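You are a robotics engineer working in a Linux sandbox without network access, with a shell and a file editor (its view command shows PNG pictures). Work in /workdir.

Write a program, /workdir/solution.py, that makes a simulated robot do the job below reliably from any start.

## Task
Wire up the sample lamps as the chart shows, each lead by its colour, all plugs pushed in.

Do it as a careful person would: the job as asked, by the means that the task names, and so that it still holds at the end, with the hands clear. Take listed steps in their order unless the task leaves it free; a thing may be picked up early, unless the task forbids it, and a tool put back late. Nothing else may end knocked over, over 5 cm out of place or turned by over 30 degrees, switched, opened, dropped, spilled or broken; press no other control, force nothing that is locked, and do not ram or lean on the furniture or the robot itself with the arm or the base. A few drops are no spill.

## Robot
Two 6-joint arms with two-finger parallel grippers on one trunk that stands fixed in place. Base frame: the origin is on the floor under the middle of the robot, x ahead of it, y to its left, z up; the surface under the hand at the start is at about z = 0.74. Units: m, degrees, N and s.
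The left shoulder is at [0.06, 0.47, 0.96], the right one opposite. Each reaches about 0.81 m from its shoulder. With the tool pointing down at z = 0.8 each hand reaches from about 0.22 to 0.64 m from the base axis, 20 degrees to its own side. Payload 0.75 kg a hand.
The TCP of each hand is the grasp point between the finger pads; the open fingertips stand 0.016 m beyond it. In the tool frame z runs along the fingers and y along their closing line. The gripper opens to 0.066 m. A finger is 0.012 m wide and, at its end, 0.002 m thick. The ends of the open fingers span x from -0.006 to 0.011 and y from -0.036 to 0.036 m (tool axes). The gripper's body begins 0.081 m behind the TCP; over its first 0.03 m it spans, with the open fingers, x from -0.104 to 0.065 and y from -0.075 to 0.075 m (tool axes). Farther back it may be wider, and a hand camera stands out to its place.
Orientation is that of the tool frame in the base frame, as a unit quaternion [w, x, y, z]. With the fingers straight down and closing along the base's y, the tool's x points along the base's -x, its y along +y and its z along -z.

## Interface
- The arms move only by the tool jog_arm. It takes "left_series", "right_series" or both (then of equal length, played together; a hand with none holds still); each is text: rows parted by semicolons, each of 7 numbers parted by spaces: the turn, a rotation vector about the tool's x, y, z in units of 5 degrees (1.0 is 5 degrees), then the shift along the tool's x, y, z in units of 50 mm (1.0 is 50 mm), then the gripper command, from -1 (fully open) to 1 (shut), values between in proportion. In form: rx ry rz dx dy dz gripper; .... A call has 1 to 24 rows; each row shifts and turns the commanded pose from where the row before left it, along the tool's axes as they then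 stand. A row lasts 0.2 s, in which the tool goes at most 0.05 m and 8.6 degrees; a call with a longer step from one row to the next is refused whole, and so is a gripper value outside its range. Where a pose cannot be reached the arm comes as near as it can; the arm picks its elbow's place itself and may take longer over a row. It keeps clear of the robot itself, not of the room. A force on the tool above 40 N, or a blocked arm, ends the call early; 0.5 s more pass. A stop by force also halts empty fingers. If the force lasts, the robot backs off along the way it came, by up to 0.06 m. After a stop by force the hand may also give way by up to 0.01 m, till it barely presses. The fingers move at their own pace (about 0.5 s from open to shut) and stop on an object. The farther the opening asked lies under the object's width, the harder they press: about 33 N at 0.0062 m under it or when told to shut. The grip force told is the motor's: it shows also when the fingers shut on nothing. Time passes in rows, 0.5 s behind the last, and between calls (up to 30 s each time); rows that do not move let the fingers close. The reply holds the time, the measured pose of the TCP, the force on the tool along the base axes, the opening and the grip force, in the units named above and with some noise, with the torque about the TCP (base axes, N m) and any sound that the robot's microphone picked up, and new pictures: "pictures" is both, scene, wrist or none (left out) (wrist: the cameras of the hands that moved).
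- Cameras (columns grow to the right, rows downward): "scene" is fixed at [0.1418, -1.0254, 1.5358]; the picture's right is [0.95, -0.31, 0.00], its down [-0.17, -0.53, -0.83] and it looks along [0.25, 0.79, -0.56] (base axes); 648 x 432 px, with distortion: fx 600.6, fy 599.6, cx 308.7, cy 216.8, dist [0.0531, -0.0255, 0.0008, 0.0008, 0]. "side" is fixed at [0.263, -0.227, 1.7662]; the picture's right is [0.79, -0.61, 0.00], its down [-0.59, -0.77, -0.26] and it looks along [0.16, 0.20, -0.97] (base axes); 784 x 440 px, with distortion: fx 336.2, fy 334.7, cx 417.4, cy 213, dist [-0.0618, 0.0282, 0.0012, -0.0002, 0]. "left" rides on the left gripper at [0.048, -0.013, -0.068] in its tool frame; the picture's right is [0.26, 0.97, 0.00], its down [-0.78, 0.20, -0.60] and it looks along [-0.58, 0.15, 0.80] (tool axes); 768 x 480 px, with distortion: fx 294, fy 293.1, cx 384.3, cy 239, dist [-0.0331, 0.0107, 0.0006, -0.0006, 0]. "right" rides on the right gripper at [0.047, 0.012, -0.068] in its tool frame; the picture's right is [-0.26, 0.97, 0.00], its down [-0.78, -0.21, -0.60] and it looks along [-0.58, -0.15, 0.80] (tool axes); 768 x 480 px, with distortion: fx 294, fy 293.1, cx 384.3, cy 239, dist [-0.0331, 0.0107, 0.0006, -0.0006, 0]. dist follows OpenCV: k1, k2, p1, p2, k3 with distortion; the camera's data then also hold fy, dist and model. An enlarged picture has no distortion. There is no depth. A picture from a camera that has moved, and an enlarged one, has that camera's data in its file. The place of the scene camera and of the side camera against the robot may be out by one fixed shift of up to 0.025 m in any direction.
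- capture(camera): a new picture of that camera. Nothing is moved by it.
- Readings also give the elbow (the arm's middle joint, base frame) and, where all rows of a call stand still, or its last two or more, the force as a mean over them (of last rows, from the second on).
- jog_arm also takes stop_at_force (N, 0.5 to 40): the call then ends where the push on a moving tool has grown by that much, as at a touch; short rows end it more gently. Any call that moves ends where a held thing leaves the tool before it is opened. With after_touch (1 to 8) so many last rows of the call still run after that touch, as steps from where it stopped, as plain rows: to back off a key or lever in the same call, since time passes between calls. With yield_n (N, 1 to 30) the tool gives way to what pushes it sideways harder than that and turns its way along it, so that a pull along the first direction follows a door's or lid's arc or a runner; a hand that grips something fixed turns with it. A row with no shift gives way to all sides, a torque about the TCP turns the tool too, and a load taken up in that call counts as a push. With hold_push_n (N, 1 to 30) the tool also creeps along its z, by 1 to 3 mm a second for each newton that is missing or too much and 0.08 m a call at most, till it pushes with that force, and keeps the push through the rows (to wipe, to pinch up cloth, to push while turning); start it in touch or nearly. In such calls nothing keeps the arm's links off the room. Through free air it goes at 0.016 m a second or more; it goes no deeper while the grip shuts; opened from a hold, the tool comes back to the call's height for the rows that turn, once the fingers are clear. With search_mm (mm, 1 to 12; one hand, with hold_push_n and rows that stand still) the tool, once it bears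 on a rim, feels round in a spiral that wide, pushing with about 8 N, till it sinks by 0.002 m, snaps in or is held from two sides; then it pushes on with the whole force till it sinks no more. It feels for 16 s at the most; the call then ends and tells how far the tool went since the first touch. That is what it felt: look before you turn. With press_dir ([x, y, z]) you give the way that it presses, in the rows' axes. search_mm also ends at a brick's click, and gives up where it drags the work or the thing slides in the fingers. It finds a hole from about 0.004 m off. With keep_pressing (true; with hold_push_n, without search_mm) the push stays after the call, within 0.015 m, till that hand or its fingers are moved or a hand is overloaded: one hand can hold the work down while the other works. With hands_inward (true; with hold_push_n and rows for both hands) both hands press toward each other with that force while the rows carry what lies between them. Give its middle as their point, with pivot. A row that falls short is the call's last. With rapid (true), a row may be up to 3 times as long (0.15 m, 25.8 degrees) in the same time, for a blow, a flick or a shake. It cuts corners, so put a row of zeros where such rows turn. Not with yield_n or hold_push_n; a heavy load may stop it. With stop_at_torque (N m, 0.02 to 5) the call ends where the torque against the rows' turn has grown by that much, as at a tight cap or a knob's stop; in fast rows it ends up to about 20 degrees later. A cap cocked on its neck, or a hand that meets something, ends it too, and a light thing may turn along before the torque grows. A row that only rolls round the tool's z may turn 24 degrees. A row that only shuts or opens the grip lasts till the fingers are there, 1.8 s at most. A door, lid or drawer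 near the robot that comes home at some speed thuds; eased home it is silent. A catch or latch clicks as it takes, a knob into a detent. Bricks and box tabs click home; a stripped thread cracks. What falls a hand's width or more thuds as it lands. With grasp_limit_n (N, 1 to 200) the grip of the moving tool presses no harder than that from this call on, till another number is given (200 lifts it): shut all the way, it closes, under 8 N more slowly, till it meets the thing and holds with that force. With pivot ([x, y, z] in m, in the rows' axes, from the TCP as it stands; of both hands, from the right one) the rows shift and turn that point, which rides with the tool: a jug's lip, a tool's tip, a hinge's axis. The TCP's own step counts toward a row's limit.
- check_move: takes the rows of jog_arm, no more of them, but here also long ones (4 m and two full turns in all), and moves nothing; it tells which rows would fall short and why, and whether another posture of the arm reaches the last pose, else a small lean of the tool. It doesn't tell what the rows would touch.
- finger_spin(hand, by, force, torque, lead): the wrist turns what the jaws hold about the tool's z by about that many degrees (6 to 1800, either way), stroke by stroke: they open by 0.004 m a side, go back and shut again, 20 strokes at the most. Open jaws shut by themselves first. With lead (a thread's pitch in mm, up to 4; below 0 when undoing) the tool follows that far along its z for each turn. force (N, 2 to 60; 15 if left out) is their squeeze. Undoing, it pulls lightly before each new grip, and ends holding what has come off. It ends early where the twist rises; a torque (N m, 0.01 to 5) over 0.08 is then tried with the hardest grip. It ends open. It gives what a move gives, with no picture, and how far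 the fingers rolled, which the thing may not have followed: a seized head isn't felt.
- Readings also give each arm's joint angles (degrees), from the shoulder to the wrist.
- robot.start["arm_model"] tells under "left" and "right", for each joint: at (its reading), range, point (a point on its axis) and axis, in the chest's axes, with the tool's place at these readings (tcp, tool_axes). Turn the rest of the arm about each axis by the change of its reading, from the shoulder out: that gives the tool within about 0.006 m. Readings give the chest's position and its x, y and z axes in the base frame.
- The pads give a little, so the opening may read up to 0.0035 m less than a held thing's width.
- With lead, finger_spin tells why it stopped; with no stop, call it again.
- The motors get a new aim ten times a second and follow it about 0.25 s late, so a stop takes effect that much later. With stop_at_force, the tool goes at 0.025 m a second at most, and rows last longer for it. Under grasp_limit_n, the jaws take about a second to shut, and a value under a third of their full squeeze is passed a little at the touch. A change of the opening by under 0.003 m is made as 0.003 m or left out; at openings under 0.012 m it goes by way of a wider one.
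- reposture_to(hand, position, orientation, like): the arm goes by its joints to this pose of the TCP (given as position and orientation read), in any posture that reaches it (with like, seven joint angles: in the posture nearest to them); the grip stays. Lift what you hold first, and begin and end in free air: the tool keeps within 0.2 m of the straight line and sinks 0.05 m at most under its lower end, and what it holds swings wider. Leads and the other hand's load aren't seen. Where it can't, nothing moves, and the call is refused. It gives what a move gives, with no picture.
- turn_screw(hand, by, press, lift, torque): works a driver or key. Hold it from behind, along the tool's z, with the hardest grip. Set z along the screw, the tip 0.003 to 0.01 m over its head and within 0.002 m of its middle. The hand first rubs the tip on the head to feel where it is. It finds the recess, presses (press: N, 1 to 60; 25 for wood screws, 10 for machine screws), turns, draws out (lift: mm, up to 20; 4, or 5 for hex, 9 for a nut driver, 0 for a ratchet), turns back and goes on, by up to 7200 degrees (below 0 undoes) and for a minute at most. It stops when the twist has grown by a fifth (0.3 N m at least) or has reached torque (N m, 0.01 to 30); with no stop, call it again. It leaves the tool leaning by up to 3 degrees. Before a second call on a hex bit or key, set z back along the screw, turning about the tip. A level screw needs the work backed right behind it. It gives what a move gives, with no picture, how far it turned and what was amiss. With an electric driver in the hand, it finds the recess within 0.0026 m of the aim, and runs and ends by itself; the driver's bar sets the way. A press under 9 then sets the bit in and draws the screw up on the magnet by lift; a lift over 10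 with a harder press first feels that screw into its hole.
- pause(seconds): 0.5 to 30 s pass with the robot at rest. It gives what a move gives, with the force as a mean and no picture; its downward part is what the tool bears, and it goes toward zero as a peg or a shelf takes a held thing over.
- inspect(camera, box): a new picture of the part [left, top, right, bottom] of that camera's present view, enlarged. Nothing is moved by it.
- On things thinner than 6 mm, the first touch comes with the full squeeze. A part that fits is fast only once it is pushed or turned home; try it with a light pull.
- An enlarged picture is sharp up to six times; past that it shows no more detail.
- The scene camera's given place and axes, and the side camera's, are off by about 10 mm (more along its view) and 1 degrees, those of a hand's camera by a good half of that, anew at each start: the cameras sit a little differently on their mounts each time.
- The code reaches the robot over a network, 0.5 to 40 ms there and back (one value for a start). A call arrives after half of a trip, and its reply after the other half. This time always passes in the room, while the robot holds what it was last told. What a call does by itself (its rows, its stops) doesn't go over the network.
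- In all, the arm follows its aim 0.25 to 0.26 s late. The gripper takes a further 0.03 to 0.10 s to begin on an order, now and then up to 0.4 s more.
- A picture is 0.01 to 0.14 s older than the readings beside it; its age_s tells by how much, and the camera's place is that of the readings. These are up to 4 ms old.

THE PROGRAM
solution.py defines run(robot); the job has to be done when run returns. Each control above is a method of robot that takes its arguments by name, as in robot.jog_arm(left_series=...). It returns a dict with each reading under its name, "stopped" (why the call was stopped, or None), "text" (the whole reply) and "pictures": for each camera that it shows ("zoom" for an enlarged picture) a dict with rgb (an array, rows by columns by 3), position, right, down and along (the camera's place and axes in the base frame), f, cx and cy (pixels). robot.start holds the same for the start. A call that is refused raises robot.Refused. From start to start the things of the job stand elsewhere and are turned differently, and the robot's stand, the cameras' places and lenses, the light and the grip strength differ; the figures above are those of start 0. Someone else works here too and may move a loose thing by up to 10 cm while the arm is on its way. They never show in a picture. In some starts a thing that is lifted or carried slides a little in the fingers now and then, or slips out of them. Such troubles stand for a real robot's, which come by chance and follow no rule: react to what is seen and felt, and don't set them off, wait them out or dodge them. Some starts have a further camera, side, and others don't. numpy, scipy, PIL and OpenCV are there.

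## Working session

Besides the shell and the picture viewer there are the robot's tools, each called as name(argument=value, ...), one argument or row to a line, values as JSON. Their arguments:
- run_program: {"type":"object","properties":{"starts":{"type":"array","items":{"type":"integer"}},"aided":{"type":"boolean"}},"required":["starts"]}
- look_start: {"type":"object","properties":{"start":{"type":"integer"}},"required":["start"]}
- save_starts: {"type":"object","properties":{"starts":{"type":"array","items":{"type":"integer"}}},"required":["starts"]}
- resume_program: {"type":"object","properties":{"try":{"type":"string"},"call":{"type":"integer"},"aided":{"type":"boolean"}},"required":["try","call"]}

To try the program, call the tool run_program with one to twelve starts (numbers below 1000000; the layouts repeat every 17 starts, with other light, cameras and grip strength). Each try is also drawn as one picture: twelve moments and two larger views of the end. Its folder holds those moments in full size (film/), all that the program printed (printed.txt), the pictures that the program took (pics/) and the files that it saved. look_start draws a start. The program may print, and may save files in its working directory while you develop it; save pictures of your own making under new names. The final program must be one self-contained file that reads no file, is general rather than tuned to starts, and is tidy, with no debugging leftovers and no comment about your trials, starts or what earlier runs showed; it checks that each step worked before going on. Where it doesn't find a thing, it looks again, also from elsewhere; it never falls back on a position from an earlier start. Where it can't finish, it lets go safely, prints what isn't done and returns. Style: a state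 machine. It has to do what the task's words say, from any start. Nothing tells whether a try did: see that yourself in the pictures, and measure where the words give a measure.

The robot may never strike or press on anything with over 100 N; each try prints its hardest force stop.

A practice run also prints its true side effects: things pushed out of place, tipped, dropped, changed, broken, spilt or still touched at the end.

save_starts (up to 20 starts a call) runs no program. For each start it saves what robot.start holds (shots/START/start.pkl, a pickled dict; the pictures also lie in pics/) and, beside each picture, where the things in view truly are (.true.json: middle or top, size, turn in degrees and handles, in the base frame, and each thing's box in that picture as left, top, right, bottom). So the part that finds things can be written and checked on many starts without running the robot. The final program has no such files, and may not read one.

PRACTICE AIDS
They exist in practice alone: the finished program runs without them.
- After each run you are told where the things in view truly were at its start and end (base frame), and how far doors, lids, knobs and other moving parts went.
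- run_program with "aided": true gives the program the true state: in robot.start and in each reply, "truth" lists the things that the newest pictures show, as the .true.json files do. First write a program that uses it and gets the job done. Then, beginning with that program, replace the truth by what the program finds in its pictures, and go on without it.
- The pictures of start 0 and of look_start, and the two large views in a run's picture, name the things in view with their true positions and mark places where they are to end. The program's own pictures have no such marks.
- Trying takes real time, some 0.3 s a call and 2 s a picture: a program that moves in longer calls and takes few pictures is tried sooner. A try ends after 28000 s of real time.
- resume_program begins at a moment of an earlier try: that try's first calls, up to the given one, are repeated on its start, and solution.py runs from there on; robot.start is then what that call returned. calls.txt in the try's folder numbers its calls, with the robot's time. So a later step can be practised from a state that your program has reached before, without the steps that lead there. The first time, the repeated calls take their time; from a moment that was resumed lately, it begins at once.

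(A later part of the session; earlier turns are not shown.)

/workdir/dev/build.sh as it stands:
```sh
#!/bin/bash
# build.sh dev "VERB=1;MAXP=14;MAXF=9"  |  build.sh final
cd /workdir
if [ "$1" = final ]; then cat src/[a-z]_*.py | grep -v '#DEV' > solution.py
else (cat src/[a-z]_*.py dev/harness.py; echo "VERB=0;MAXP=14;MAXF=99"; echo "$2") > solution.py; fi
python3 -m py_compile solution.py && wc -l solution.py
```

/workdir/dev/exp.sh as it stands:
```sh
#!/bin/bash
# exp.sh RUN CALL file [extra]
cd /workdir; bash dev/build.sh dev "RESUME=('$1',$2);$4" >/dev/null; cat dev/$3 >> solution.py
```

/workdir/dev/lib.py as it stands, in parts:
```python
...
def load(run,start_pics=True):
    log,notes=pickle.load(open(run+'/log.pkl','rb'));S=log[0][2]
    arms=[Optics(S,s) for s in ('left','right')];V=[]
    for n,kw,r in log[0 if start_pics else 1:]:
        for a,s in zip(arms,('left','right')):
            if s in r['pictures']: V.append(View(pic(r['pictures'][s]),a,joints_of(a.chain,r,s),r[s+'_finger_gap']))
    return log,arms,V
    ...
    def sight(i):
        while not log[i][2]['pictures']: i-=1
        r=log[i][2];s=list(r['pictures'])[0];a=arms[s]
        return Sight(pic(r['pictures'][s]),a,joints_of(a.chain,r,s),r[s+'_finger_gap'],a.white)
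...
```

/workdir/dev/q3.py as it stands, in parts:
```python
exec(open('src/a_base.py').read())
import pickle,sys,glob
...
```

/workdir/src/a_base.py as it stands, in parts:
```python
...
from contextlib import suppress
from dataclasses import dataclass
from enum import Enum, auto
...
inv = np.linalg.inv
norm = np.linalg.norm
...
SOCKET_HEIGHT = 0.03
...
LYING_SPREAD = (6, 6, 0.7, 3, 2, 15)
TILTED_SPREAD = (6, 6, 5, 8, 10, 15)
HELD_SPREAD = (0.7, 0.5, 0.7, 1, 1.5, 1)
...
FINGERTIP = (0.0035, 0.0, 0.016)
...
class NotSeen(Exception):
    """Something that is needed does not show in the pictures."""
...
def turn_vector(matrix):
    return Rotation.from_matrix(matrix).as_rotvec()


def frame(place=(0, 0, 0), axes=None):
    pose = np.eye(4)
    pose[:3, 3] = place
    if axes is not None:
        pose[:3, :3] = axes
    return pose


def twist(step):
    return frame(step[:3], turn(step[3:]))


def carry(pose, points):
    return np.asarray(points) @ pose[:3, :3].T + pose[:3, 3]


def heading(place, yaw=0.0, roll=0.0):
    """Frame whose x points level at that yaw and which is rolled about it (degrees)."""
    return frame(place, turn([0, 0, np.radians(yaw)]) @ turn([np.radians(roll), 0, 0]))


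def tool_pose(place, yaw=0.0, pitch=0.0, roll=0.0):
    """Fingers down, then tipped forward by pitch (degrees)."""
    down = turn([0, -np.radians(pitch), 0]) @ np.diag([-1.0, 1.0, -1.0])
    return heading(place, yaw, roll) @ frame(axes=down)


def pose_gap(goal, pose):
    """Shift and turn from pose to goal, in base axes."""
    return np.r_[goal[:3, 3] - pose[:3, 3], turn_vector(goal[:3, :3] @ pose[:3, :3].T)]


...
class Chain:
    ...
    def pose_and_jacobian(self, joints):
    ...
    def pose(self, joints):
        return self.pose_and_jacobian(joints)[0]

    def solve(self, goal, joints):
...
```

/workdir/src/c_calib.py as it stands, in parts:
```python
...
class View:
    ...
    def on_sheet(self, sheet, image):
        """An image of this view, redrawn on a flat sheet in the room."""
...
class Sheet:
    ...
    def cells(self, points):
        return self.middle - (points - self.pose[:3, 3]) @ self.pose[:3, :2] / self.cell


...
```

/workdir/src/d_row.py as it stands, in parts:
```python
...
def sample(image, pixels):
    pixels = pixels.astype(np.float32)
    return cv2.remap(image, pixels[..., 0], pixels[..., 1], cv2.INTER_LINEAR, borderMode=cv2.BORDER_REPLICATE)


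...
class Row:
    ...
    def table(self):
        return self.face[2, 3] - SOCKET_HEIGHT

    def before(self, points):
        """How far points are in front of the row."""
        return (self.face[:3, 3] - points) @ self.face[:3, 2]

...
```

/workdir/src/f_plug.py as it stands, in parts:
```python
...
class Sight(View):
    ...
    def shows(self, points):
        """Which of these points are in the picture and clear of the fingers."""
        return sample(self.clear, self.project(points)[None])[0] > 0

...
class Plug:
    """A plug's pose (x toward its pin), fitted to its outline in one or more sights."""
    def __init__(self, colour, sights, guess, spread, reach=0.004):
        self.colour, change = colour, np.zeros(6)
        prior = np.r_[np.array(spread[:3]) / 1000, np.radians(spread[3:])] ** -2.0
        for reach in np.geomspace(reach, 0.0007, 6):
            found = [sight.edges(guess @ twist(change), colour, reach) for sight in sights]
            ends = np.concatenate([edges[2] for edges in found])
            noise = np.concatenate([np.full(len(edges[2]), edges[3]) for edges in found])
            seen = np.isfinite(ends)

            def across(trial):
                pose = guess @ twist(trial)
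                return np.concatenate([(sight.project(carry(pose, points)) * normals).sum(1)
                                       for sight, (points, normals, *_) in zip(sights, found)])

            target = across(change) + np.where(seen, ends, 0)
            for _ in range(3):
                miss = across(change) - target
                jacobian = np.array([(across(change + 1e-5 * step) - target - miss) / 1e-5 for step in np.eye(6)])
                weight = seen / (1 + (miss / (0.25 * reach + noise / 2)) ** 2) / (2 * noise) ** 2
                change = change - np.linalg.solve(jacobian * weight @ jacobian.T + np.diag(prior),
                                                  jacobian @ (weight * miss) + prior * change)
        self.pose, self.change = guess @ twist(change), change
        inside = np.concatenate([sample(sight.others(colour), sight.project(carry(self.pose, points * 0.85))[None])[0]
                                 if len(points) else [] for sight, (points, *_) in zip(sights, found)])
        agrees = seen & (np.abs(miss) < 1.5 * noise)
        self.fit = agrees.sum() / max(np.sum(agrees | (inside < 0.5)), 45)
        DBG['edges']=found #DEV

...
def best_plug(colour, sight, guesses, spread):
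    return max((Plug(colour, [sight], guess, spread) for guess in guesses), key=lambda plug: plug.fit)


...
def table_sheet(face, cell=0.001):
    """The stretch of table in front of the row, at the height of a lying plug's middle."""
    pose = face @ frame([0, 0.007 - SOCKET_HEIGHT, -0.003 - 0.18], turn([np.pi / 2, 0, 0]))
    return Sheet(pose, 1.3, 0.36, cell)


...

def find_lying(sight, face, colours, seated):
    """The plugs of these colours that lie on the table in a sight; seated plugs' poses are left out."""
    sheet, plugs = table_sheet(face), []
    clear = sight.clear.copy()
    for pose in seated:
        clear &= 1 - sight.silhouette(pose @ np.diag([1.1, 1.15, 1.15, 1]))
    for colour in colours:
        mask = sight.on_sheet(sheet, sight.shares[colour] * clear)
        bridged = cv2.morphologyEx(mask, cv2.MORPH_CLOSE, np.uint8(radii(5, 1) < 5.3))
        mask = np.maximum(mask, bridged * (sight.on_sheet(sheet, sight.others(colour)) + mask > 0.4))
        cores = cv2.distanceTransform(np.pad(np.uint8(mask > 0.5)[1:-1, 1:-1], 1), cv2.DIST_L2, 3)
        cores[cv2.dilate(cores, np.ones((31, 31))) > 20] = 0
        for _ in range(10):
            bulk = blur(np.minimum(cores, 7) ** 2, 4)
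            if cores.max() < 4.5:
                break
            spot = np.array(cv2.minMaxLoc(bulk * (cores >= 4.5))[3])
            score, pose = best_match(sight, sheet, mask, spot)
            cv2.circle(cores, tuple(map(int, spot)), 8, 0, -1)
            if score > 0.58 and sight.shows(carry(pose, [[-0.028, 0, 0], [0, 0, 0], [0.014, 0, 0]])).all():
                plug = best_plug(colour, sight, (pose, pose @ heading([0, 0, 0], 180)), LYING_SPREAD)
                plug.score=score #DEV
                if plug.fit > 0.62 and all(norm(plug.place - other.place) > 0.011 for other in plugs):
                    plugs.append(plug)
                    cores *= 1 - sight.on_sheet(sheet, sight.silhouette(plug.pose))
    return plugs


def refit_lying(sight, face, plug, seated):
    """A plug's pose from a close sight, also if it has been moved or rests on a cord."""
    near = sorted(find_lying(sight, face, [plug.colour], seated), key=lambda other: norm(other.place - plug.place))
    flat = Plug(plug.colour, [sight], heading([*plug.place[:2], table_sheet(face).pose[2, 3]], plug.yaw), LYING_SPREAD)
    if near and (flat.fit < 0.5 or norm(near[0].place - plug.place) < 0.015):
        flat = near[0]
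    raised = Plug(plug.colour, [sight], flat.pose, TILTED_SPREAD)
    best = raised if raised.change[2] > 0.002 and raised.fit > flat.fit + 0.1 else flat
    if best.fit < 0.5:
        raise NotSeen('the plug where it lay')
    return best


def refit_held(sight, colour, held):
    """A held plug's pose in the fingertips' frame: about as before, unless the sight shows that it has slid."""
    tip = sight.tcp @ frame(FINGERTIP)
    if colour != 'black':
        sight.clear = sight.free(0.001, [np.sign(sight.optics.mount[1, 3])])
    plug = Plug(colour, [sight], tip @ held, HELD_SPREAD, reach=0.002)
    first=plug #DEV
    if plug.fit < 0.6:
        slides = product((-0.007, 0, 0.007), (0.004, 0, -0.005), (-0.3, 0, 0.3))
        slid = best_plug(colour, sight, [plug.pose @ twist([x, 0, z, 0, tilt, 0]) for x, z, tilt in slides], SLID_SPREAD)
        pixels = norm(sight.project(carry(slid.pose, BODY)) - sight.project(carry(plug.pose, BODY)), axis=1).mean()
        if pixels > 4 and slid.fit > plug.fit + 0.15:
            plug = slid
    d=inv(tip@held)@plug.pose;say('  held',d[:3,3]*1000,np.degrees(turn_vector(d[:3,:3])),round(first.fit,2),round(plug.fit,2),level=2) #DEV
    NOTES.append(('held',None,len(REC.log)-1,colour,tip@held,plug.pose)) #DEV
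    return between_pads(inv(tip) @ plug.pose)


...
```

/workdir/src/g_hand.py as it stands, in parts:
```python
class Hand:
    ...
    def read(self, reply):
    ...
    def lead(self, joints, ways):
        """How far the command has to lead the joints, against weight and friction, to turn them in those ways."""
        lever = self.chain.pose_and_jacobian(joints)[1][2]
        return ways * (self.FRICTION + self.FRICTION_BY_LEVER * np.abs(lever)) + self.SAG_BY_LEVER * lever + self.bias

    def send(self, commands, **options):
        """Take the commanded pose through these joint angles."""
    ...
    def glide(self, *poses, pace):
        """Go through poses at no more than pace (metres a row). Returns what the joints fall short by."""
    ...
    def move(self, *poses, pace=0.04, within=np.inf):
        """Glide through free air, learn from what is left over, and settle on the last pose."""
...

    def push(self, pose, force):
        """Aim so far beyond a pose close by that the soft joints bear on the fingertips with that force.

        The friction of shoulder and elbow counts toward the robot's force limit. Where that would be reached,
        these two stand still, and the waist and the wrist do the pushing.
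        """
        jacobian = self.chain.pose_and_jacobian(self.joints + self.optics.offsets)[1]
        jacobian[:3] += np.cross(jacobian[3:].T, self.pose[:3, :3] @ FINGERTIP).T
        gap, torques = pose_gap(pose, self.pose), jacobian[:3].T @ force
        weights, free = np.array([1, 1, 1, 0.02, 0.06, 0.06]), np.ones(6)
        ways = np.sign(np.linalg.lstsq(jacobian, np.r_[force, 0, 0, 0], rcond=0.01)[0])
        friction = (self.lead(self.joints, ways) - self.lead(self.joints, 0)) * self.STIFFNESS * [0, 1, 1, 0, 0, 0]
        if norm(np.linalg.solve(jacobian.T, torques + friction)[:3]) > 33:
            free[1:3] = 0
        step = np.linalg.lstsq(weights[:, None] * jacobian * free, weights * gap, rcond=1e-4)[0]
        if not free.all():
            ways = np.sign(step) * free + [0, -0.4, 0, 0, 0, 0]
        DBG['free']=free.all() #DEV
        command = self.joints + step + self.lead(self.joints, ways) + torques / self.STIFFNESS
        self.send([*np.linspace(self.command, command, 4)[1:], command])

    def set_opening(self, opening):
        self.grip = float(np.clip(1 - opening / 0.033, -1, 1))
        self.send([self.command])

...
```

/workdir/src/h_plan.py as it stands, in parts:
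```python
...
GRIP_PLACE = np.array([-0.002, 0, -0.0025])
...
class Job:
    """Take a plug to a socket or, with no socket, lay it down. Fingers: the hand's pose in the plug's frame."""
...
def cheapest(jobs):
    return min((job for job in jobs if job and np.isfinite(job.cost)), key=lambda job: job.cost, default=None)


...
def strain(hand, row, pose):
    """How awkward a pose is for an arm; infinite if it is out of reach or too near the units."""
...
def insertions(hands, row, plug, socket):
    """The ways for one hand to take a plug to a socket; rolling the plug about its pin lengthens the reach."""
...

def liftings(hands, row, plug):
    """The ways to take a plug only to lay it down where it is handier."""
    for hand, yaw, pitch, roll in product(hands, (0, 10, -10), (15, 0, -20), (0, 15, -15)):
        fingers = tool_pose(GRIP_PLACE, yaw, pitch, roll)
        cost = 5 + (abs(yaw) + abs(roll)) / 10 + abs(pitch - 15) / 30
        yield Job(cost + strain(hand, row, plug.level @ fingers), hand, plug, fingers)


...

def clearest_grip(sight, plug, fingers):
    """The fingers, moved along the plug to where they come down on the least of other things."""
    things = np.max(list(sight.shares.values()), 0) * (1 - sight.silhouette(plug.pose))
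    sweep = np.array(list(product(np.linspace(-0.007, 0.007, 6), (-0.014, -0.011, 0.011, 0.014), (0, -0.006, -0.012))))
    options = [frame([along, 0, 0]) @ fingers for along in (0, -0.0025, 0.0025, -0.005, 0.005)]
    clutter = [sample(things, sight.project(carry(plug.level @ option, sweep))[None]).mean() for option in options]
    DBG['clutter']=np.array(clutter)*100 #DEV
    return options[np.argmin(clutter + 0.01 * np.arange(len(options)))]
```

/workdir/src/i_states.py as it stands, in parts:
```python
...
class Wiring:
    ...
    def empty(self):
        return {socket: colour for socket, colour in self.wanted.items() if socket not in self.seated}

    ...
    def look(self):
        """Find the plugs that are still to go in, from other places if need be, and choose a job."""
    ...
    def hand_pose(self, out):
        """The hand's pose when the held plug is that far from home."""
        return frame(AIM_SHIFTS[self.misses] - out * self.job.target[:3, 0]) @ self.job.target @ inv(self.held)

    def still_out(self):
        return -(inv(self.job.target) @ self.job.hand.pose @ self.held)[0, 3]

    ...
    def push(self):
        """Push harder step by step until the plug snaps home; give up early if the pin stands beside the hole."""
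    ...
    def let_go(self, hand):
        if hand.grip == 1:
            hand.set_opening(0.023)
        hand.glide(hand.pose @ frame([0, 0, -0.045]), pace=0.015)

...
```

View /workdir/v/m1.png

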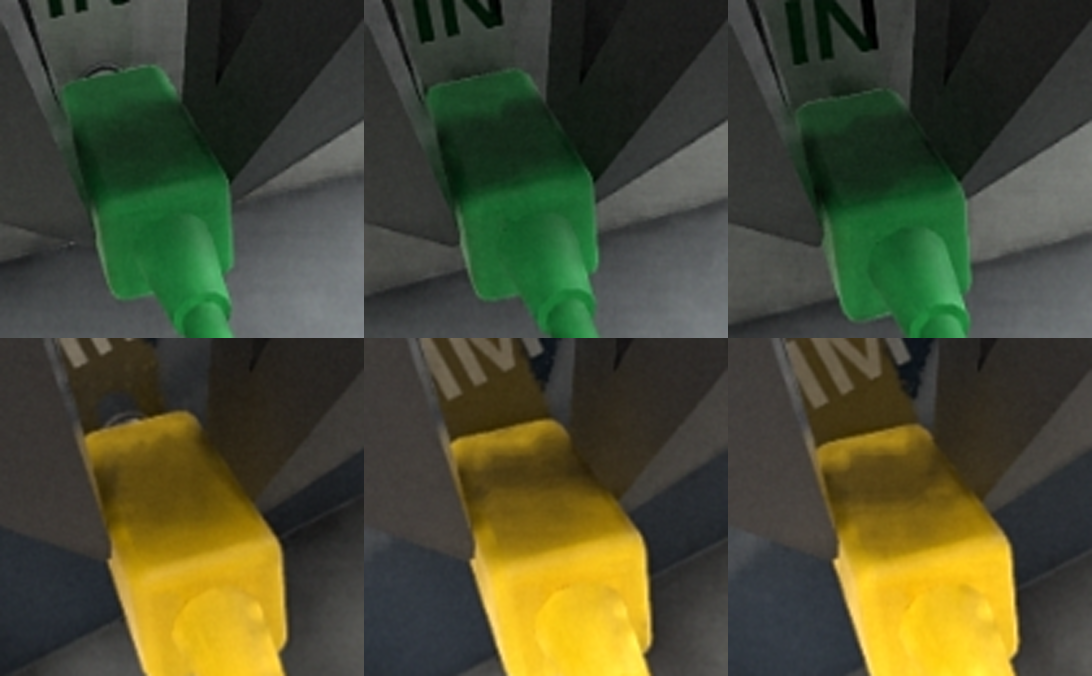

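```bash
cd /workdir && cat > dev/x1.py <<'EOF'
def EXPERIMENT(w):
    hand,axis=w.job.hand,w.job.target[:3,0]
    def rep(tag):
        g=inv(w.job.target)@hand.pose@w.held
        print(tag,'' if DBG.get('free') else 'L',g[:3,3]*1000,np.degrees(turn_vector(g[:3,:3])),hand.force,hand.snapped)
    def at(out): return w.job.target@frame([0.018-out,0,0])@twist([0,0,0,0,-np.radians(TILT),0])@frame([-0.018,0,0])@inv(w.held)
    hand.glide(w.hand_pose(0.022),pace=0.003)
    hand.move(at(0.013),pace=0.002,within=0.0013);hand.glide(at(0.005),pace=0.0012);rep('enter')
    for f in (6,11,14,17,20,24):
        hand.push(at(max(w.still_out()-0.004,0.001)),f*axis);rep(f)
        if hand.snapped: break
    hand.push(hand.pose,0*axis);refit_held(hand.look(),w.job.plug.colour,w.held);print(LINES[-1]);w.let_go(hand)
EOF
bash dev/exp.sh 019_start138 282 x1.py TILT=3
```

```text
(no output)
```

resume_program(
  try="019_start138",
  call=282,
)

```text
start 138: the program ran to its end; ended at 578 s after 17 calls; force stops 0; side effects: none; picture: runs/026_start138/film.png
truly, at the start (base frame, m): red lead middle [0.317, 0.015, 0.744]; red plug middle [0.427, 0.029, 0.747], turned -94.0 degrees; red plug middle [0.419, -0.023, 0.747], turned -101.0 degrees; orange lead middle [0.36, 0.271, 0.742]; orange plug middle [0.47, 0.276, 0.747], turned -101.0 degrees; orange plug middle [0.46, 0.225, 0.747], turned -101.0 degrees; blue lead middle [0.325, -0.146, 0.742]; blue plug middle [0.434, -0.176, 0.747], turned -116.0 degrees; blue plug middle [0.403, -0.218, 0.747], turned -116.0 degrees; green lead middle [0.318, -0.296, 0.742]; green plug middle [0.423, -0.263, 0.747], turned -86.0 degrees; green plug middle [0.426, -0.315, 0.747], turned -86.0 degrees;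 yellow lead middle [0.353, -0.372, 0.742]; yellow plug middle [0.463, -0.382, 0.747], turned -109.0 degrees; yellow plug middle [0.446, -0.431, 0.747], turned -109.0 degrees; purple lead middle [0.325, -0.099, 0.744]
truly, at the end (base frame, m): red lead middle [0.397, 0.035, 0.754]; red plug middle [0.496, 0.12, 0.77], turned -90.0 degrees; red plug middle [0.495, -0.052, 0.769], turned -90.0 degrees; orange lead middle [0.39, 0.194, 0.754]; orange plug middle [0.496, 0.225, 0.77], turned -90.0 degrees; orange plug middle [0.496, 0.16, 0.77], turned -90.0 degrees; blue lead middle [0.361, -0.159, 0.749]; blue plug middle [0.496, -0.172, 0.77], turned -90.0 degrees; blue plug middle [0.408, -0.224, 0.747], turned -97.0 degrees; green lead middle [0.406, -0.42, 0.755]; green plug middle [0.495, -0.355, 0.77], turned -88.0 degrees; green plug middle [0.494, -0.419, 0.771], turned -90.0 degrees; yellow lead middle [0.393, -0.291, 0.749]; yellow plug middle [0.462, -0.382, 0.747], turned -137.0 degrees; yellow plug middle [0.496, -0.244, 0.77], turned -90.0 degrees; purple lead middle [0.391, -0.037, 0.756]
enter L [-6.4  0.3 -0.6] [ 0.  -2.7  0.3] [-8.7 -2.5  5.8] False
6  [-4.1  0.3 -0.6] [-0.  -2.8  0. ] [-17.5  -3.1   4.6] False
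11  [-2.1  0.2 -0.4] [-0.2 -2.9  0. ] [-22.4  -5.    4.8] False
14  [-1.8  0.3 -0.4] [ 0.1 -2.6  0.1] [-29.   -6.1   3.4] False
17  [-0.4  0.  -0.2] [ 0.1 -2.9  0.2] [-23.   -4.3   0.3] False
20 L [-0.3  0.2 -0.1] [ 0.5 -2.8  0.2] [-17.1  -4.2  -9.7] False
24 L [1.2 0.4 0.7] [ 0.9 -2.9  0.1] [-23.8  -8.  -10.1] True
[297]   held [-0.1 -0.3 -0.4] [0.2 2.  0.6] 0.92 0.92
calls 300 time 577.8 cpu 0
```

```bash
cd /workdir && bash dev/exp.sh 019_start151 322 x1.py TILT=3
```

```text
(no output)
```

resume_program(
  try="019_start151",
  call=322,
)

```text
start 151: the program ran to its end; ended at 622 s after 15 calls; force stops 0; side effects: none; picture: runs/027_start151/film.png
truly, at the start (base frame, m): red lead middle [0.274, 0.097, 0.742]; red plug middle [0.362, 0.163, 0.747], turned -67.0 degrees; red plug middle [0.383, 0.115, 0.747], turned -67.0 degrees; orange lead middle [0.361, 0.368, 0.742]; orange plug middle [0.467, 0.396, 0.747], turned -89.0 degrees; orange plug middle [0.468, 0.344, 0.747], turned -89.0 degrees; blue lead middle [0.285, -0.024, 0.742]; blue plug middle [0.394, -0.01, 0.747], turned -96.0 degrees; blue plug middle [0.388, -0.062, 0.747], turned -96.0 degrees; green lead middle [0.353, -0.127, 0.742]; green plug middle [0.461, -0.103, 0.747], turned -91.0 degrees; green plug middle [0.459, -0.156, 0.747], turned -92.0 degrees; yellow lead middle [0.33, -0.197, 0.744]; yellow plug middle [0.435, -0.229, 0.747], turned -121.0 degrees; yellow plug middle [0.409, -0.274, 0.747], turned -123.0 degrees; purple lead middle [0.357, 0.101, 0.744]
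truly, at the end (base frame, m): red lead middle [0.444, 0.15, 0.769]; red plug middle [0.494, 0.099, 0.769], turned -92.0 degrees; red plug middle [0.496, 0.27, 0.77], turned -90.0 degrees; orange lead middle [0.39, 0.341, 0.753]; orange plug middle [0.496, 0.375, 0.77], turned -90.0 degrees; orange plug middle [0.496, 0.31, 0.77], turned -90.0 degrees; blue lead middle [0.356, -0.001, 0.75]; blue plug middle [0.495, -0.022, 0.771], turned -90.0 degrees; blue plug middle [0.388, -0.062, 0.747], turned -95.0 degrees; green lead middle [0.428, -0.178, 0.758]; green plug middle [0.495, -0.203, 0.77], turned -92.0 degrees; green plug middle [0.495, -0.268, 0.77], turned -93.0 degrees; yellow lead middle [0.423, -0.077, 0.769]; yellow plug middle [0.494, 0.017, 0.771], turned -79.0 degrees; yellow plug middle [0.496, -0.094, 0.77], turned -91.0 degrees; purple lead middle [0.425, 0.085, 0.763]
enter L [-7.4  0.9 -1. ] [-0.1 -3.   0.2] [-12.7 -15.8   4.6] False
6 L [-5.4  0.9 -0.8] [ 0.3 -2.7  0.3] [-5.   2.5 -6. ] False
11 L [-3.8  0.7 -0.8] [ 0.6 -2.5  0.6] [-14.5  -4.4  -7. ] False
14 L [-2.9  0.7 -0.6] [ 0.9 -2.6  0.4] [-18.7  -5.9  -6.3] False
17 L [-0.2  0.3  0.2] [ 1.1 -3.   0.6] [-13.8   2.5  -6.5] False
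20 L [-0.2  0.4  0.3] [ 1.1 -3.1  0.5] [-16.3   3.2 -10. ] False
24 L [-0.   0.3  0.3] [ 0.8 -3.2  1.1] [-24.8  -3.2  -8.9] False
[335]   held [-0.1 -0.   0. ] [0.  1.5 1.3] 0.77 0.77
calls 338 time 622.5 cpu 0
```

```bash
cd /workdir && python3 - <<'EOF'
s=open('src/g_hand.py').read()
a=s.index('    def push(self');b=s.index('    def set_opening')
s=s[:a]+'''    def push(self, pose, axis, force):
        """Aim so far beyond a pose close by that the soft joints bear along an axis with that force.

        The joints' friction counts toward the robot's force limit. Where that would be reached, the elbow stands
        still and lets its friction carry a part of the load.
        """
        jacobian = self.chain.pose_and_jacobian(self.joints + self.optics.offsets)[1]
        jacobian[:3] += np.cross(jacobian[3:].T, self.pose[:3, :3] @ FINGERTIP).T
        gap, torques = pose_gap(pose, self.pose), jacobian[:3].T @ axis * force
        weights = np.array([1, 1, 1, 0.02, 0.02, 0.06])
        for elbow in 1, 0:
            to_joints = np.linalg.pinv(weights[:, None] * jacobian * [1, 1, elbow, 1, 1, 1], 1e-4) * weights
            ways = np.sign(np.round(to_joints @ (gap + np.r_[0.002 * axis, 0, 0, 0]), 9))
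            ways[2] -= 0.5 * (1 - elbow) * np.sign(torques[2])
            ways *= force > 0
            friction = (self.lead(self.joints, ways) - self.lead(self.joints, 0)) * self.STIFFNESS
            DBG['pred']=-np.linalg.solve(jacobian.T, torques + friction)[:3] #DEV
            if norm(np.linalg.solve(jacobian.T, torques + friction)[:3]) < 33:
                break
        DBG['free']=elbow #DEV
        command = self.joints + to_joints @ gap + self.lead(self.joints, ways) + torques / self.STIFFNESS
        self.send([*np.linspace(self.command, command, 4)[1:], command])

'''+s[b:]
open('src/g_hand.py','w').write(s)
EOF
cat > dev/x1.py <<'EOF'
def EXPERIMENT(w):
    hand,axis=w.job.hand,w.job.target[:3,0]
    def rep(tag):
        g=inv(w.job.target)@hand.pose@w.held
        print(tag,'' if DBG.get('free') else 'L',g[:3,3]*1000,np.degrees(turn_vector(g[:3,:3])),hand.force,DBG.get('pred'),hand.snapped)
    def at(out): return w.job.target@frame([0.018-out,0,0])@twist([0,0,0,0,-np.radians(TILT),0])@frame([-0.018,0,0])@inv(w.held)
    hand.glide(w.hand_pose(0.022),pace=0.003)
    hand.move(at(0.013),pace=0.002,within=0.0013);hand.glide(at(0.005),pace=0.0012);rep('enter')
    for f in (8,14,18,22,25,28):
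        hand.push(at(w.still_out()-0.001),axis,f);rep(f)
        if hand.snapped or norm(hand.force)>36: break
    if hand.snapped: hand.push(at(w.still_out()-0.001),axis,f);rep('more')
    hand.push(hand.pose,axis,0);refit_held(hand.look(),w.job.plug.colour,w.held);print(LINES[-1]);w.let_go(hand)
EOF
bash dev/exp.sh 019_start151 322 x1.py TILT=2
```

```text
(no output)
```

resume_program(
  try="019_start151",
  call=322,
)

```text
start 151: the program ran to its end; ended at 619 s after 13 calls; force stops 0; side effects: none; picture: runs/028_start151/film.png
truly, at the start (base frame, m): red lead middle [0.274, 0.097, 0.742]; red plug middle [0.362, 0.163, 0.747], turned -67.0 degrees; red plug middle [0.383, 0.115, 0.747], turned -67.0 degrees; orange lead middle [0.361, 0.368, 0.742]; orange plug middle [0.467, 0.396, 0.747], turned -89.0 degrees; orange plug middle [0.468, 0.344, 0.747], turned -89.0 degrees; blue lead middle [0.285, -0.024, 0.742]; blue plug middle [0.394, -0.01, 0.747], turned -96.0 degrees; blue plug middle [0.388, -0.062, 0.747], turned -96.0 degrees; green lead middle [0.353, -0.127, 0.742]; green plug middle [0.461, -0.103, 0.747], turned -91.0 degrees; green plug middle [0.459, -0.156, 0.747], turned -92.0 degrees; yellow lead middle [0.33, -0.197, 0.744]; yellow plug middle [0.435, -0.229, 0.747], turned -121.0 degrees; yellow plug middle [0.409, -0.274, 0.747], turned -123.0 degrees; purple lead middle [0.357, 0.101, 0.744]
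truly, at the end (base frame, m): red lead middle [0.444, 0.15, 0.769]; red plug middle [0.494, 0.099, 0.769], turned -92.0 degrees; red plug middle [0.496, 0.27, 0.77], turned -90.0 degrees; orange lead middle [0.39, 0.341, 0.753]; orange plug middle [0.496, 0.375, 0.77], turned -90.0 degrees; orange plug middle [0.496, 0.31, 0.77], turned -90.0 degrees; blue lead middle [0.356, -0.001, 0.75]; blue plug middle [0.495, -0.022, 0.771], turned -90.0 degrees; blue plug middle [0.388, -0.062, 0.747], turned -95.0 degrees; green lead middle [0.429, -0.178, 0.758]; green plug middle [0.495, -0.203, 0.77], turned -93.0 degrees; green plug middle [0.495, -0.268, 0.77], turned -93.0 degrees; yellow lead middle [0.423, -0.076, 0.768]; yellow plug middle [0.496, 0.018, 0.77], turned -90.0 degrees; yellow plug middle [0.496, -0.094, 0.77], turned -91.0 degrees; purple lead middle [0.425, 0.085, 0.763]
enter L [-7.2  0.7 -1.2] [-0.1 -1.4  0.1] [-14.6 -15.4   3.9] None False
8 L [-5.6  0.4 -1. ] [-0.5 -1.9  0.5] [-8.7 -1.4  1.5] [-11.6  -4.1   8. ] False
14 L [-4.4  0.5 -1.2] [-0.4 -1.8  0.7] [-20.   -8.5  -0.3] [-18.1  -4.3   7.8] False
18 L [-2.5  0.3 -1.2] [-0.4 -2.2  1. ] [-21.8  -6.9  -0.7] [-21.6  -4.2   8. ] False
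22 L [ 0.8  0.3 -1.2] [ 0.  -2.6  1. ] [-20.9   0.1   0.5] [-26.2  -4.3   7.9] True
more L [ 1.   0.4 -1.4] [ 0.1 -2.8  1.1] [-31.3 -11.    1.4] [-26.2  -4.3   7.9] True
[333]   held [ 0.   0.  -0.1] [0.1 0.8 0.7] 0.84 0.84
calls 336 time 619.0 cpu 0
```

```bash
cd /workdir && bash dev/exp.sh 019_start138 282 x1.py TILT=2
```

```text
(no output)
```

resume_program(
  try="019_start138",
  call=282,
)

```text
start 138: the program ran to its end; ended at 564 s after 14 calls; force stops 0; side effects: none; picture: runs/029_start138/film.png
truly, at the start (base frame, m): red lead middle [0.317, 0.015, 0.744]; red plug middle [0.427, 0.029, 0.747], turned -94.0 degrees; red plug middle [0.419, -0.023, 0.747], turned -101.0 degrees; orange lead middle [0.36, 0.271, 0.742]; orange plug middle [0.47, 0.276, 0.747], turned -101.0 degrees; orange plug middle [0.46, 0.225, 0.747], turned -101.0 degrees; blue lead middle [0.325, -0.146, 0.742]; blue plug middle [0.434, -0.176, 0.747], turned -116.0 degrees; blue plug middle [0.403, -0.218, 0.747], turned -116.0 degrees; green lead middle [0.318, -0.296, 0.742]; green plug middle [0.423, -0.263, 0.747], turned -86.0 degrees; green plug middle [0.426, -0.315, 0.747], turned -86.0 degrees; yellow lead middle [0.353, -0.372, 0.742]; yellow plug middle [0.463, -0.382, 0.747], turned -109.0 degrees; yellow plug middle [0.446, -0.431, 0.747], turned -109.0 degrees; purple lead middle [0.325, -0.099, 0.744]
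truly, at the end (base frame, m): red lead middle [0.397, 0.035, 0.754]; red plug middle [0.496, 0.12, 0.77], turned -90.0 degrees; red plug middle [0.495, -0.052, 0.769], turned -90.0 degrees; orange lead middle [0.39, 0.194, 0.754]; orange plug middle [0.496, 0.225, 0.77], turned -90.0 degrees; orange plug middle [0.496, 0.16, 0.77], turned -90.0 degrees; blue lead middle [0.361, -0.159, 0.749]; blue plug middle [0.496, -0.172, 0.77], turned -90.0 degrees; blue plug middle [0.408, -0.224, 0.747], turned -97.0 degrees; green lead middle [0.407, -0.419, 0.754]; green plug middle [0.495, -0.354, 0.77], turned -89.0 degrees; green plug middle [0.496, -0.419, 0.77], turned -90.0 degrees; yellow lead middle [0.393, -0.291, 0.749]; yellow plug middle [0.462, -0.382, 0.747], turned -137.0 degrees; yellow plug middle [0.496, -0.244, 0.77], turned -90.0 degrees; purple lead middle [0.391, -0.037, 0.756]
enter L [-6.1  0.3 -0.3] [ 0.2 -1.8  0.1] [-10.   -2.5   5.8] None False
8  [-5.1  0.5 -0.3] [ 0.3 -1.7  0. ] [-15.2  -2.9   0.7] [-20.1  -5.    8.9] False
14  [-3.4  0.1 -0.5] [ 0.5 -1.8  0.1] [-19.6  -2.5   0. ] [-26.3  -4.9   8.7] False
18  [-1.7  0.2 -0.6] [ 0.8 -2.  -0.1] [-27.5  -4.7   2.3] [-30.4  -4.9   8.7] False
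22 L [ 1.8  0.1 -0.5] [ 0.8 -2.9  0.1] [-20.3  -4.1  -2.6] [-21.4  -2.8  10.4] True
more L [ 2.7  0.1 -0.8] [ 1.  -3.1  0.1] [-26.7  -5.2   2.1] [-21.1  -3.   10.9] True
[294]   held [-0.1 -0.3  0.1] [0.1 0.9 0.5] 0.96 0.96
calls 297 time 564.1 cpu 0
```

```bash
cd /workdir && cp -r src dev/src_019 && python3 - <<'EOF'
import re
def sub(path,a,b,new):
    s=open(path).read();i=s.index(a);j=s.index(b,i) if b else len(s)
    open(path,'w').write(s[:i]+new+s[j:])
def rep(path,a,b):
    s=open(path).read();assert s.count(a)==1,(path,a,s.count(a));open(path,'w').write(s.replace(a,b))
rep('src/a_base.py',"TILTED_SPREAD = (6, 6, 5, 8, 10, 15)","ROLLED_SPREAD = (6, 6, 1.5, 10, 6, 15)\nPROPPED_SPREAD = (6, 6, 5, 8, 10, 15)")
P='src/f_plug.py'
rep(P,'''def find_lying(sight''','''def fit_lying(colour, sight, guesses):
    """The plug that fits best near one of these poses: flat on the table, unless its cord clearly holds it askew."""
    flat = best_plug(colour, sight, guesses, LYING_SPREAD)
    if flat.fit > 0.9:
        return flat
    rolls = [heading([0, 0, 0.002 * abs(side)], 0, 30 * side) for side in (0, 1, -1)]
    askew = best_plug(colour, sight, [guess @ roll for guess in guesses for roll in rolls], ROLLED_SPREAD)
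    return askew if askew.fit > max(flat.fit + 0.1, 0.7) else flat


def find_lying(sight''')
rep(P,"plug = best_plug(colour, sight, (pose, pose @ heading([0, 0, 0], 180)), LYING_SPREAD)","plug = fit_lying(colour, sight, (pose, pose @ heading([0, 0, 0], 180)))")
sub(P,'def refit_lying','def refit_held','''def refit_lying(sight, face, plug, seated):
    """A plug's pose from a close sight, also if it has been moved or rests on a cord."""
    near = sorted(find_lying(sight, face, [plug.colour], seated), key=lambda other: norm(other.place - plug.place))
    best = fit_lying(plug.colour, sight, [heading([*plug.place[:2], table_sheet(face).pose[2, 3]], plug.yaw)])
    if near and (best.fit < 0.5 or norm(near[0].place - plug.place) < 0.015):
        best = near[0]
    propped = Plug(plug.colour, [sight], best.pose, PROPPED_SPREAD)
    if propped.change[2] > 0.002 and propped.fit > best.fit + 0.1:
        best = propped
    if best.fit < 0.5:
        raise NotSeen('the plug where it lay')
    return best


''')
s=open(P).read()+'''

class Table:
    """What lies in front of the row, gathered from sights: the loose plugs and a map of each lead."""

    def __init__(self, face, colours, seated):
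        self.face, self.colours, self.seated = face, colours, seated
        self.sheet, self.detail, self.maps, self.plugs = table_sheet(face), 0, {}, []

    def add(self, sight):
        detail = sight.detail(self.sheet)
        for colour, share in sight.shares.items():
            drawn = sight.on_sheet(self.sheet, np.float32(share))
            self.maps[colour] = np.where(detail > self.detail, drawn, self.maps.get(colour, 0 * drawn))
        self.detail = np.maximum(detail, self.detail)
        for plug in find_lying(sight, self.face, self.colours, self.seated):
            same = [other for other in self.plugs if norm(other.place - plug.place) < 0.012]
            if all(plug.distance < other.distance for other in same):
                self.plugs = [other for other in self.plugs if other not in same] + [plug]

    def share(self, colour, points):
        return sample(self.maps[colour], self.sheet.cells(points).reshape(1, -1, 2)).reshape(points.shape[:-1])

    def follow(self, colour, pose, length):
        """Points 4 mm apart from a plug's nose back along its cord, as far as that shows."""
        points, angle = [carry(pose, [0.014, 0, 0])], np.arctan2(-pose[1, 0], -pose[0, 0])
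        while len(points) < length / 0.004:
            turns = np.linspace(-0.5, 0.5, 15) * (len(points) > 7)
            ways = np.c_[np.cos(angle + turns), np.sin(angle + turns), 0 * turns]
            rays = points[-1] + np.arange(0.004, 0.025, 0.002)[:, None, None] * ways
            score = self.share(colour, rays).mean(0) - 0.1 * np.abs(turns)
            if score.max() < 0.1:
                break
            points.append(rays[0, score.argmax()])
            angle += turns[score.argmax()]
        return np.array(points)

    def lying_on(self, plug):
        """The colours of the loose leads that lie on a plug or on the first stretch of its cord."""
        points = self.follow(plug.colour, plug.level, 0.12)
        points = np.linspace(points[:-1], points[1:], 3, endpoint=False)
        hidden = self.share(plug.colour, points) < 0.3
        loose = {other.colour for other in self.plugs} - {plug.colour}
        return {colour for colour in loose if np.sum(hidden & (self.share(colour, points) > 0.5)) > 1}

    def clutter(self, pose, own):
        """How much lies where a plug of a colour, the start of its cord and the fingers would come down."""
        points = carry(pose, list(product(np.arange(-0.04, 0.025, 0.002), np.arange(-0.02, 0.021, 0.002), [0])))
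        return sum(self.share(colour, points).mean() * (0.3 if colour == own else 1) for colour in self.maps)
'''
open(P,'w').write(s)
rep(P,"        self.pose, self.change = guess @ twist(change), change\n","        self.pose, self.change = guess @ twist(change), change\n        self.distance = norm(self.place - sights[0].eye)\n")

H='src/h_plan.py'
sub(H,'def liftings','def clearest_grip','''def liftings(hand, row, plug):
    """The ways for a hand to take a plug only to lay it down elsewhere."""
    for yaw, pitch, roll in product((0, 10, -10), (30, 15, 0, -20), (0, 15, -15)):
        fingers = tool_pose(GRIP_PLACE, yaw, pitch, roll)
        cost = (abs(yaw) + abs(roll)) / 10 + abs(pitch - 15) / 30
        yield Job(cost + strain(hand, row, plug.level @ fingers), hand, plug, fingers)


def layings(hands, row, table, plug, places, taker=None):
    """The ways to lay a plug down at one of these places along the row, the first best, and in reach of a taker."""
    for job in filter(None, [cheapest(liftings(hand, row, plug)) for hand in hands]):
        for place, out in product(places, (0.11, 0.09, 0.13, 0.07)):
            spot = heading(row.face[:3, 3], row.yaw) @ frame([-out, place - row.face[1, 3], 0.007 - SOCKET_HEIGHT])
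            cost = 20 * table.clutter(spot, plug.colour) + 15 * norm([place - places[0], out - 0.11])
            cost += sum(3 * np.exp(-(norm(spot[:3, 3] - other.place) / 0.04) ** 2)
                        for other in table.plugs if other is not plug)
            cost += strain(job.hand, row, spot @ job.fingers)
            if taker:
                cost += 3 * strain(taker, row, spot @ tool_pose(GRIP_PLACE, 0, 22))
            yield replace(job, cost=job.cost + cost, target=spot)


def delivery(hands, row, table, plug, socket):
    """The job that puts a plug in its socket or, if no hand can, lays it where the socket's hand can take it."""
    job = cheapest(insertions(hands, row, plug, socket))
    if job and job.cost < 5:
        return job
    place = row.places[socket, 1]
    places = place + np.array(sorted(np.arange(-0.2, 0.21, 0.02), key=abs))
    step = cheapest(layings(hands, row, table, plug, places, max(hands, key=lambda hand: hand.sign * place)))
    return cheapest([job, step and replace(step, cost=5 + step.cost / 5)])


def clearings(row, sockets, own, others):
    """The plugs that a lead's cord would sweep over or cover, outermost first, and places for them to go to."""
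    ends, starts = row.places[sockets, 1], np.array([plug.place[1] for plug in own])
    middle, moves = (min(*ends, *starts) + max(*ends, *starts)) / 2, []
    for way in 1, -1:
        end, edge, goal = max(way * ends), max(*way * ends, *way * starts), None
        for plug in sorted(others, key=lambda plug: way * plug.place[1]):
            lead = np.mean([other.place[1] for other in others if other.colour == plug.colour])
            bound = goal + 0.035 if goal else max(edge, end + 0.025 * (row.before(plug.place) < 0.075))
            if way * (lead - middle) > 0 and way * plug.place[1] < bound:
                goal = (goal or edge) + 0.05
                moves.insert(0, (plug, way * (goal + np.array([0, -0.01, 0.01, 0.02]))))
    return moves


def lead_jobs(hands, row, table, own, sockets):
    """The jobs for a lead's loose plugs; left goes to left, and one that need not pass the other goes first."""
    own = sorted(own, key=lambda plug: -plug.place[1])
    for plug, socket in zip(own, sockets) if len(own) == len(sockets) else product(own, sockets):
        job, (low, high) = delivery(hands, row, table, plug, socket), sorted([plug.place[1], row.places[socket, 1]])
        passed = sum(low - 0.02 < other.place[1] < high + 0.02 for other in own if other is not plug)
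        if job:
            yield replace(job, cost=0.2 * job.cost + passed + high - low + len(table.lying_on(plug)))


def choose_job(hands, row, table, wanted, empty, failures, moved):
    """The next job. Leads are done one by one, the topmost and least hindered first, and their way is cleared."""
    pinned = {plug.colour for plug in table.plugs if table.lying_on(plug)}
    leads = []
    for colour in sorted({plug.colour for plug in table.plugs} & set(empty.values())):
        own = [plug for plug in table.plugs if plug.colour == colour]
        others = [plug for plug in table.plugs if plug.colour != colour]
        sockets = [socket for socket in wanted if wanted[socket] == colour]
        moves, free = clearings(row, sockets, own, others), [socket for socket in sockets if socket in empty]
        rank = len(moves) + 4 * (colour in pinned) + 2 * abs(len(free) - len(own)) + 8 * len(free) + failures[colour] / 2
        leads.append((rank, colour, own, free, moves))
    DBG['leads']=[(c[:3],r,len(m),'P'*(c in pinned)) for r,c,_,_,m in sorted(leads)] #DEV
    for _, _, own, free, moves in sorted(leads):
        job = None
        if 0 < len(moves) < 4 and all(plug.colour not in pinned and moved[plug.colour] < 4 for plug, _ in moves):
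            job = cheapest(layings(hands, row, table, *moves[0]))
        job = job or cheapest(lead_jobs(hands, row, table, own, free))
        if job:
            return job
    return None


''')
rep('src/a_base.py','import dataclass','import dataclass, replace')
EOF
grep -n "def yaw" -B1 -A3 src/d_row.py; sed -n 100,135p src/d_row.py
```

```text
132-    @property
133:    def yaw(self):
134-        return np.degrees(np.arctan2(self.face[1, 2], self.face[0, 2]))
135-
136-    @property

def sight_fingers(views):
    """Points on the fingertips' edges (tool frame), with the pixel and the normal at which each shows."""
    view, image = views[0], np.median([grey(view.rgb) for view in views], 0).astype(np.float32)
    points, pixels, normals = [], [], []
    for sign in (1, -1):
        corners = (FINGER_EDGES + [0, view.opening / 2, 0]) * [1, sign, 1]
        for ends in corners:
            along = ends[0] + np.linspace(0.2, 0.8, 12)[:, None] * (ends[1] - ends[0])
            line = view.project(carry(view.tcp, along))
            normal = (line[-1] - line[0])[::-1] * [sign, -sign] / norm(line[-1] - line[0])
            steps = np.arange(-8, 8.1, 0.25)
            rise = np.gradient(sample(image, line[:, None] + steps[:, None] * normal).mean(0))
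            top = np.maximum(rise - 0.6 * rise.max(), 0) + 1e-9
            points.append(along.mean(0))
            pixels.append(view.project(carry(view.tcp, points[-1])) + normal * (top @ steps) / top.sum())
            normals.append(normal)
    return view, np.array(points), np.array(pixels), np.array(normals)


class Row:
    """The line of sockets, refined together with the arms' errors from all sightings of it."""

    def __init__(self, views, arms, certainty):
        self.arms, self.face = arms, find_face(views)
        self.places = find_sockets(views, self.face)
        self.rough = all_errors(arms)
        self.stiffness = np.linalg.cholesky(0.1 * certainty + np.diag(np.tile(Optics.SPREAD, 2) ** -2.0)).T
        self.fingers = [sight_fingers([view for view in views if view.optics is arm]) for arm in arms]
        self.sightings = []
        self.refine(views)

    @property
    def yaw(self):
        return np.degrees(np.arctan2(self.face[1, 2], self.face[0, 2]))
```

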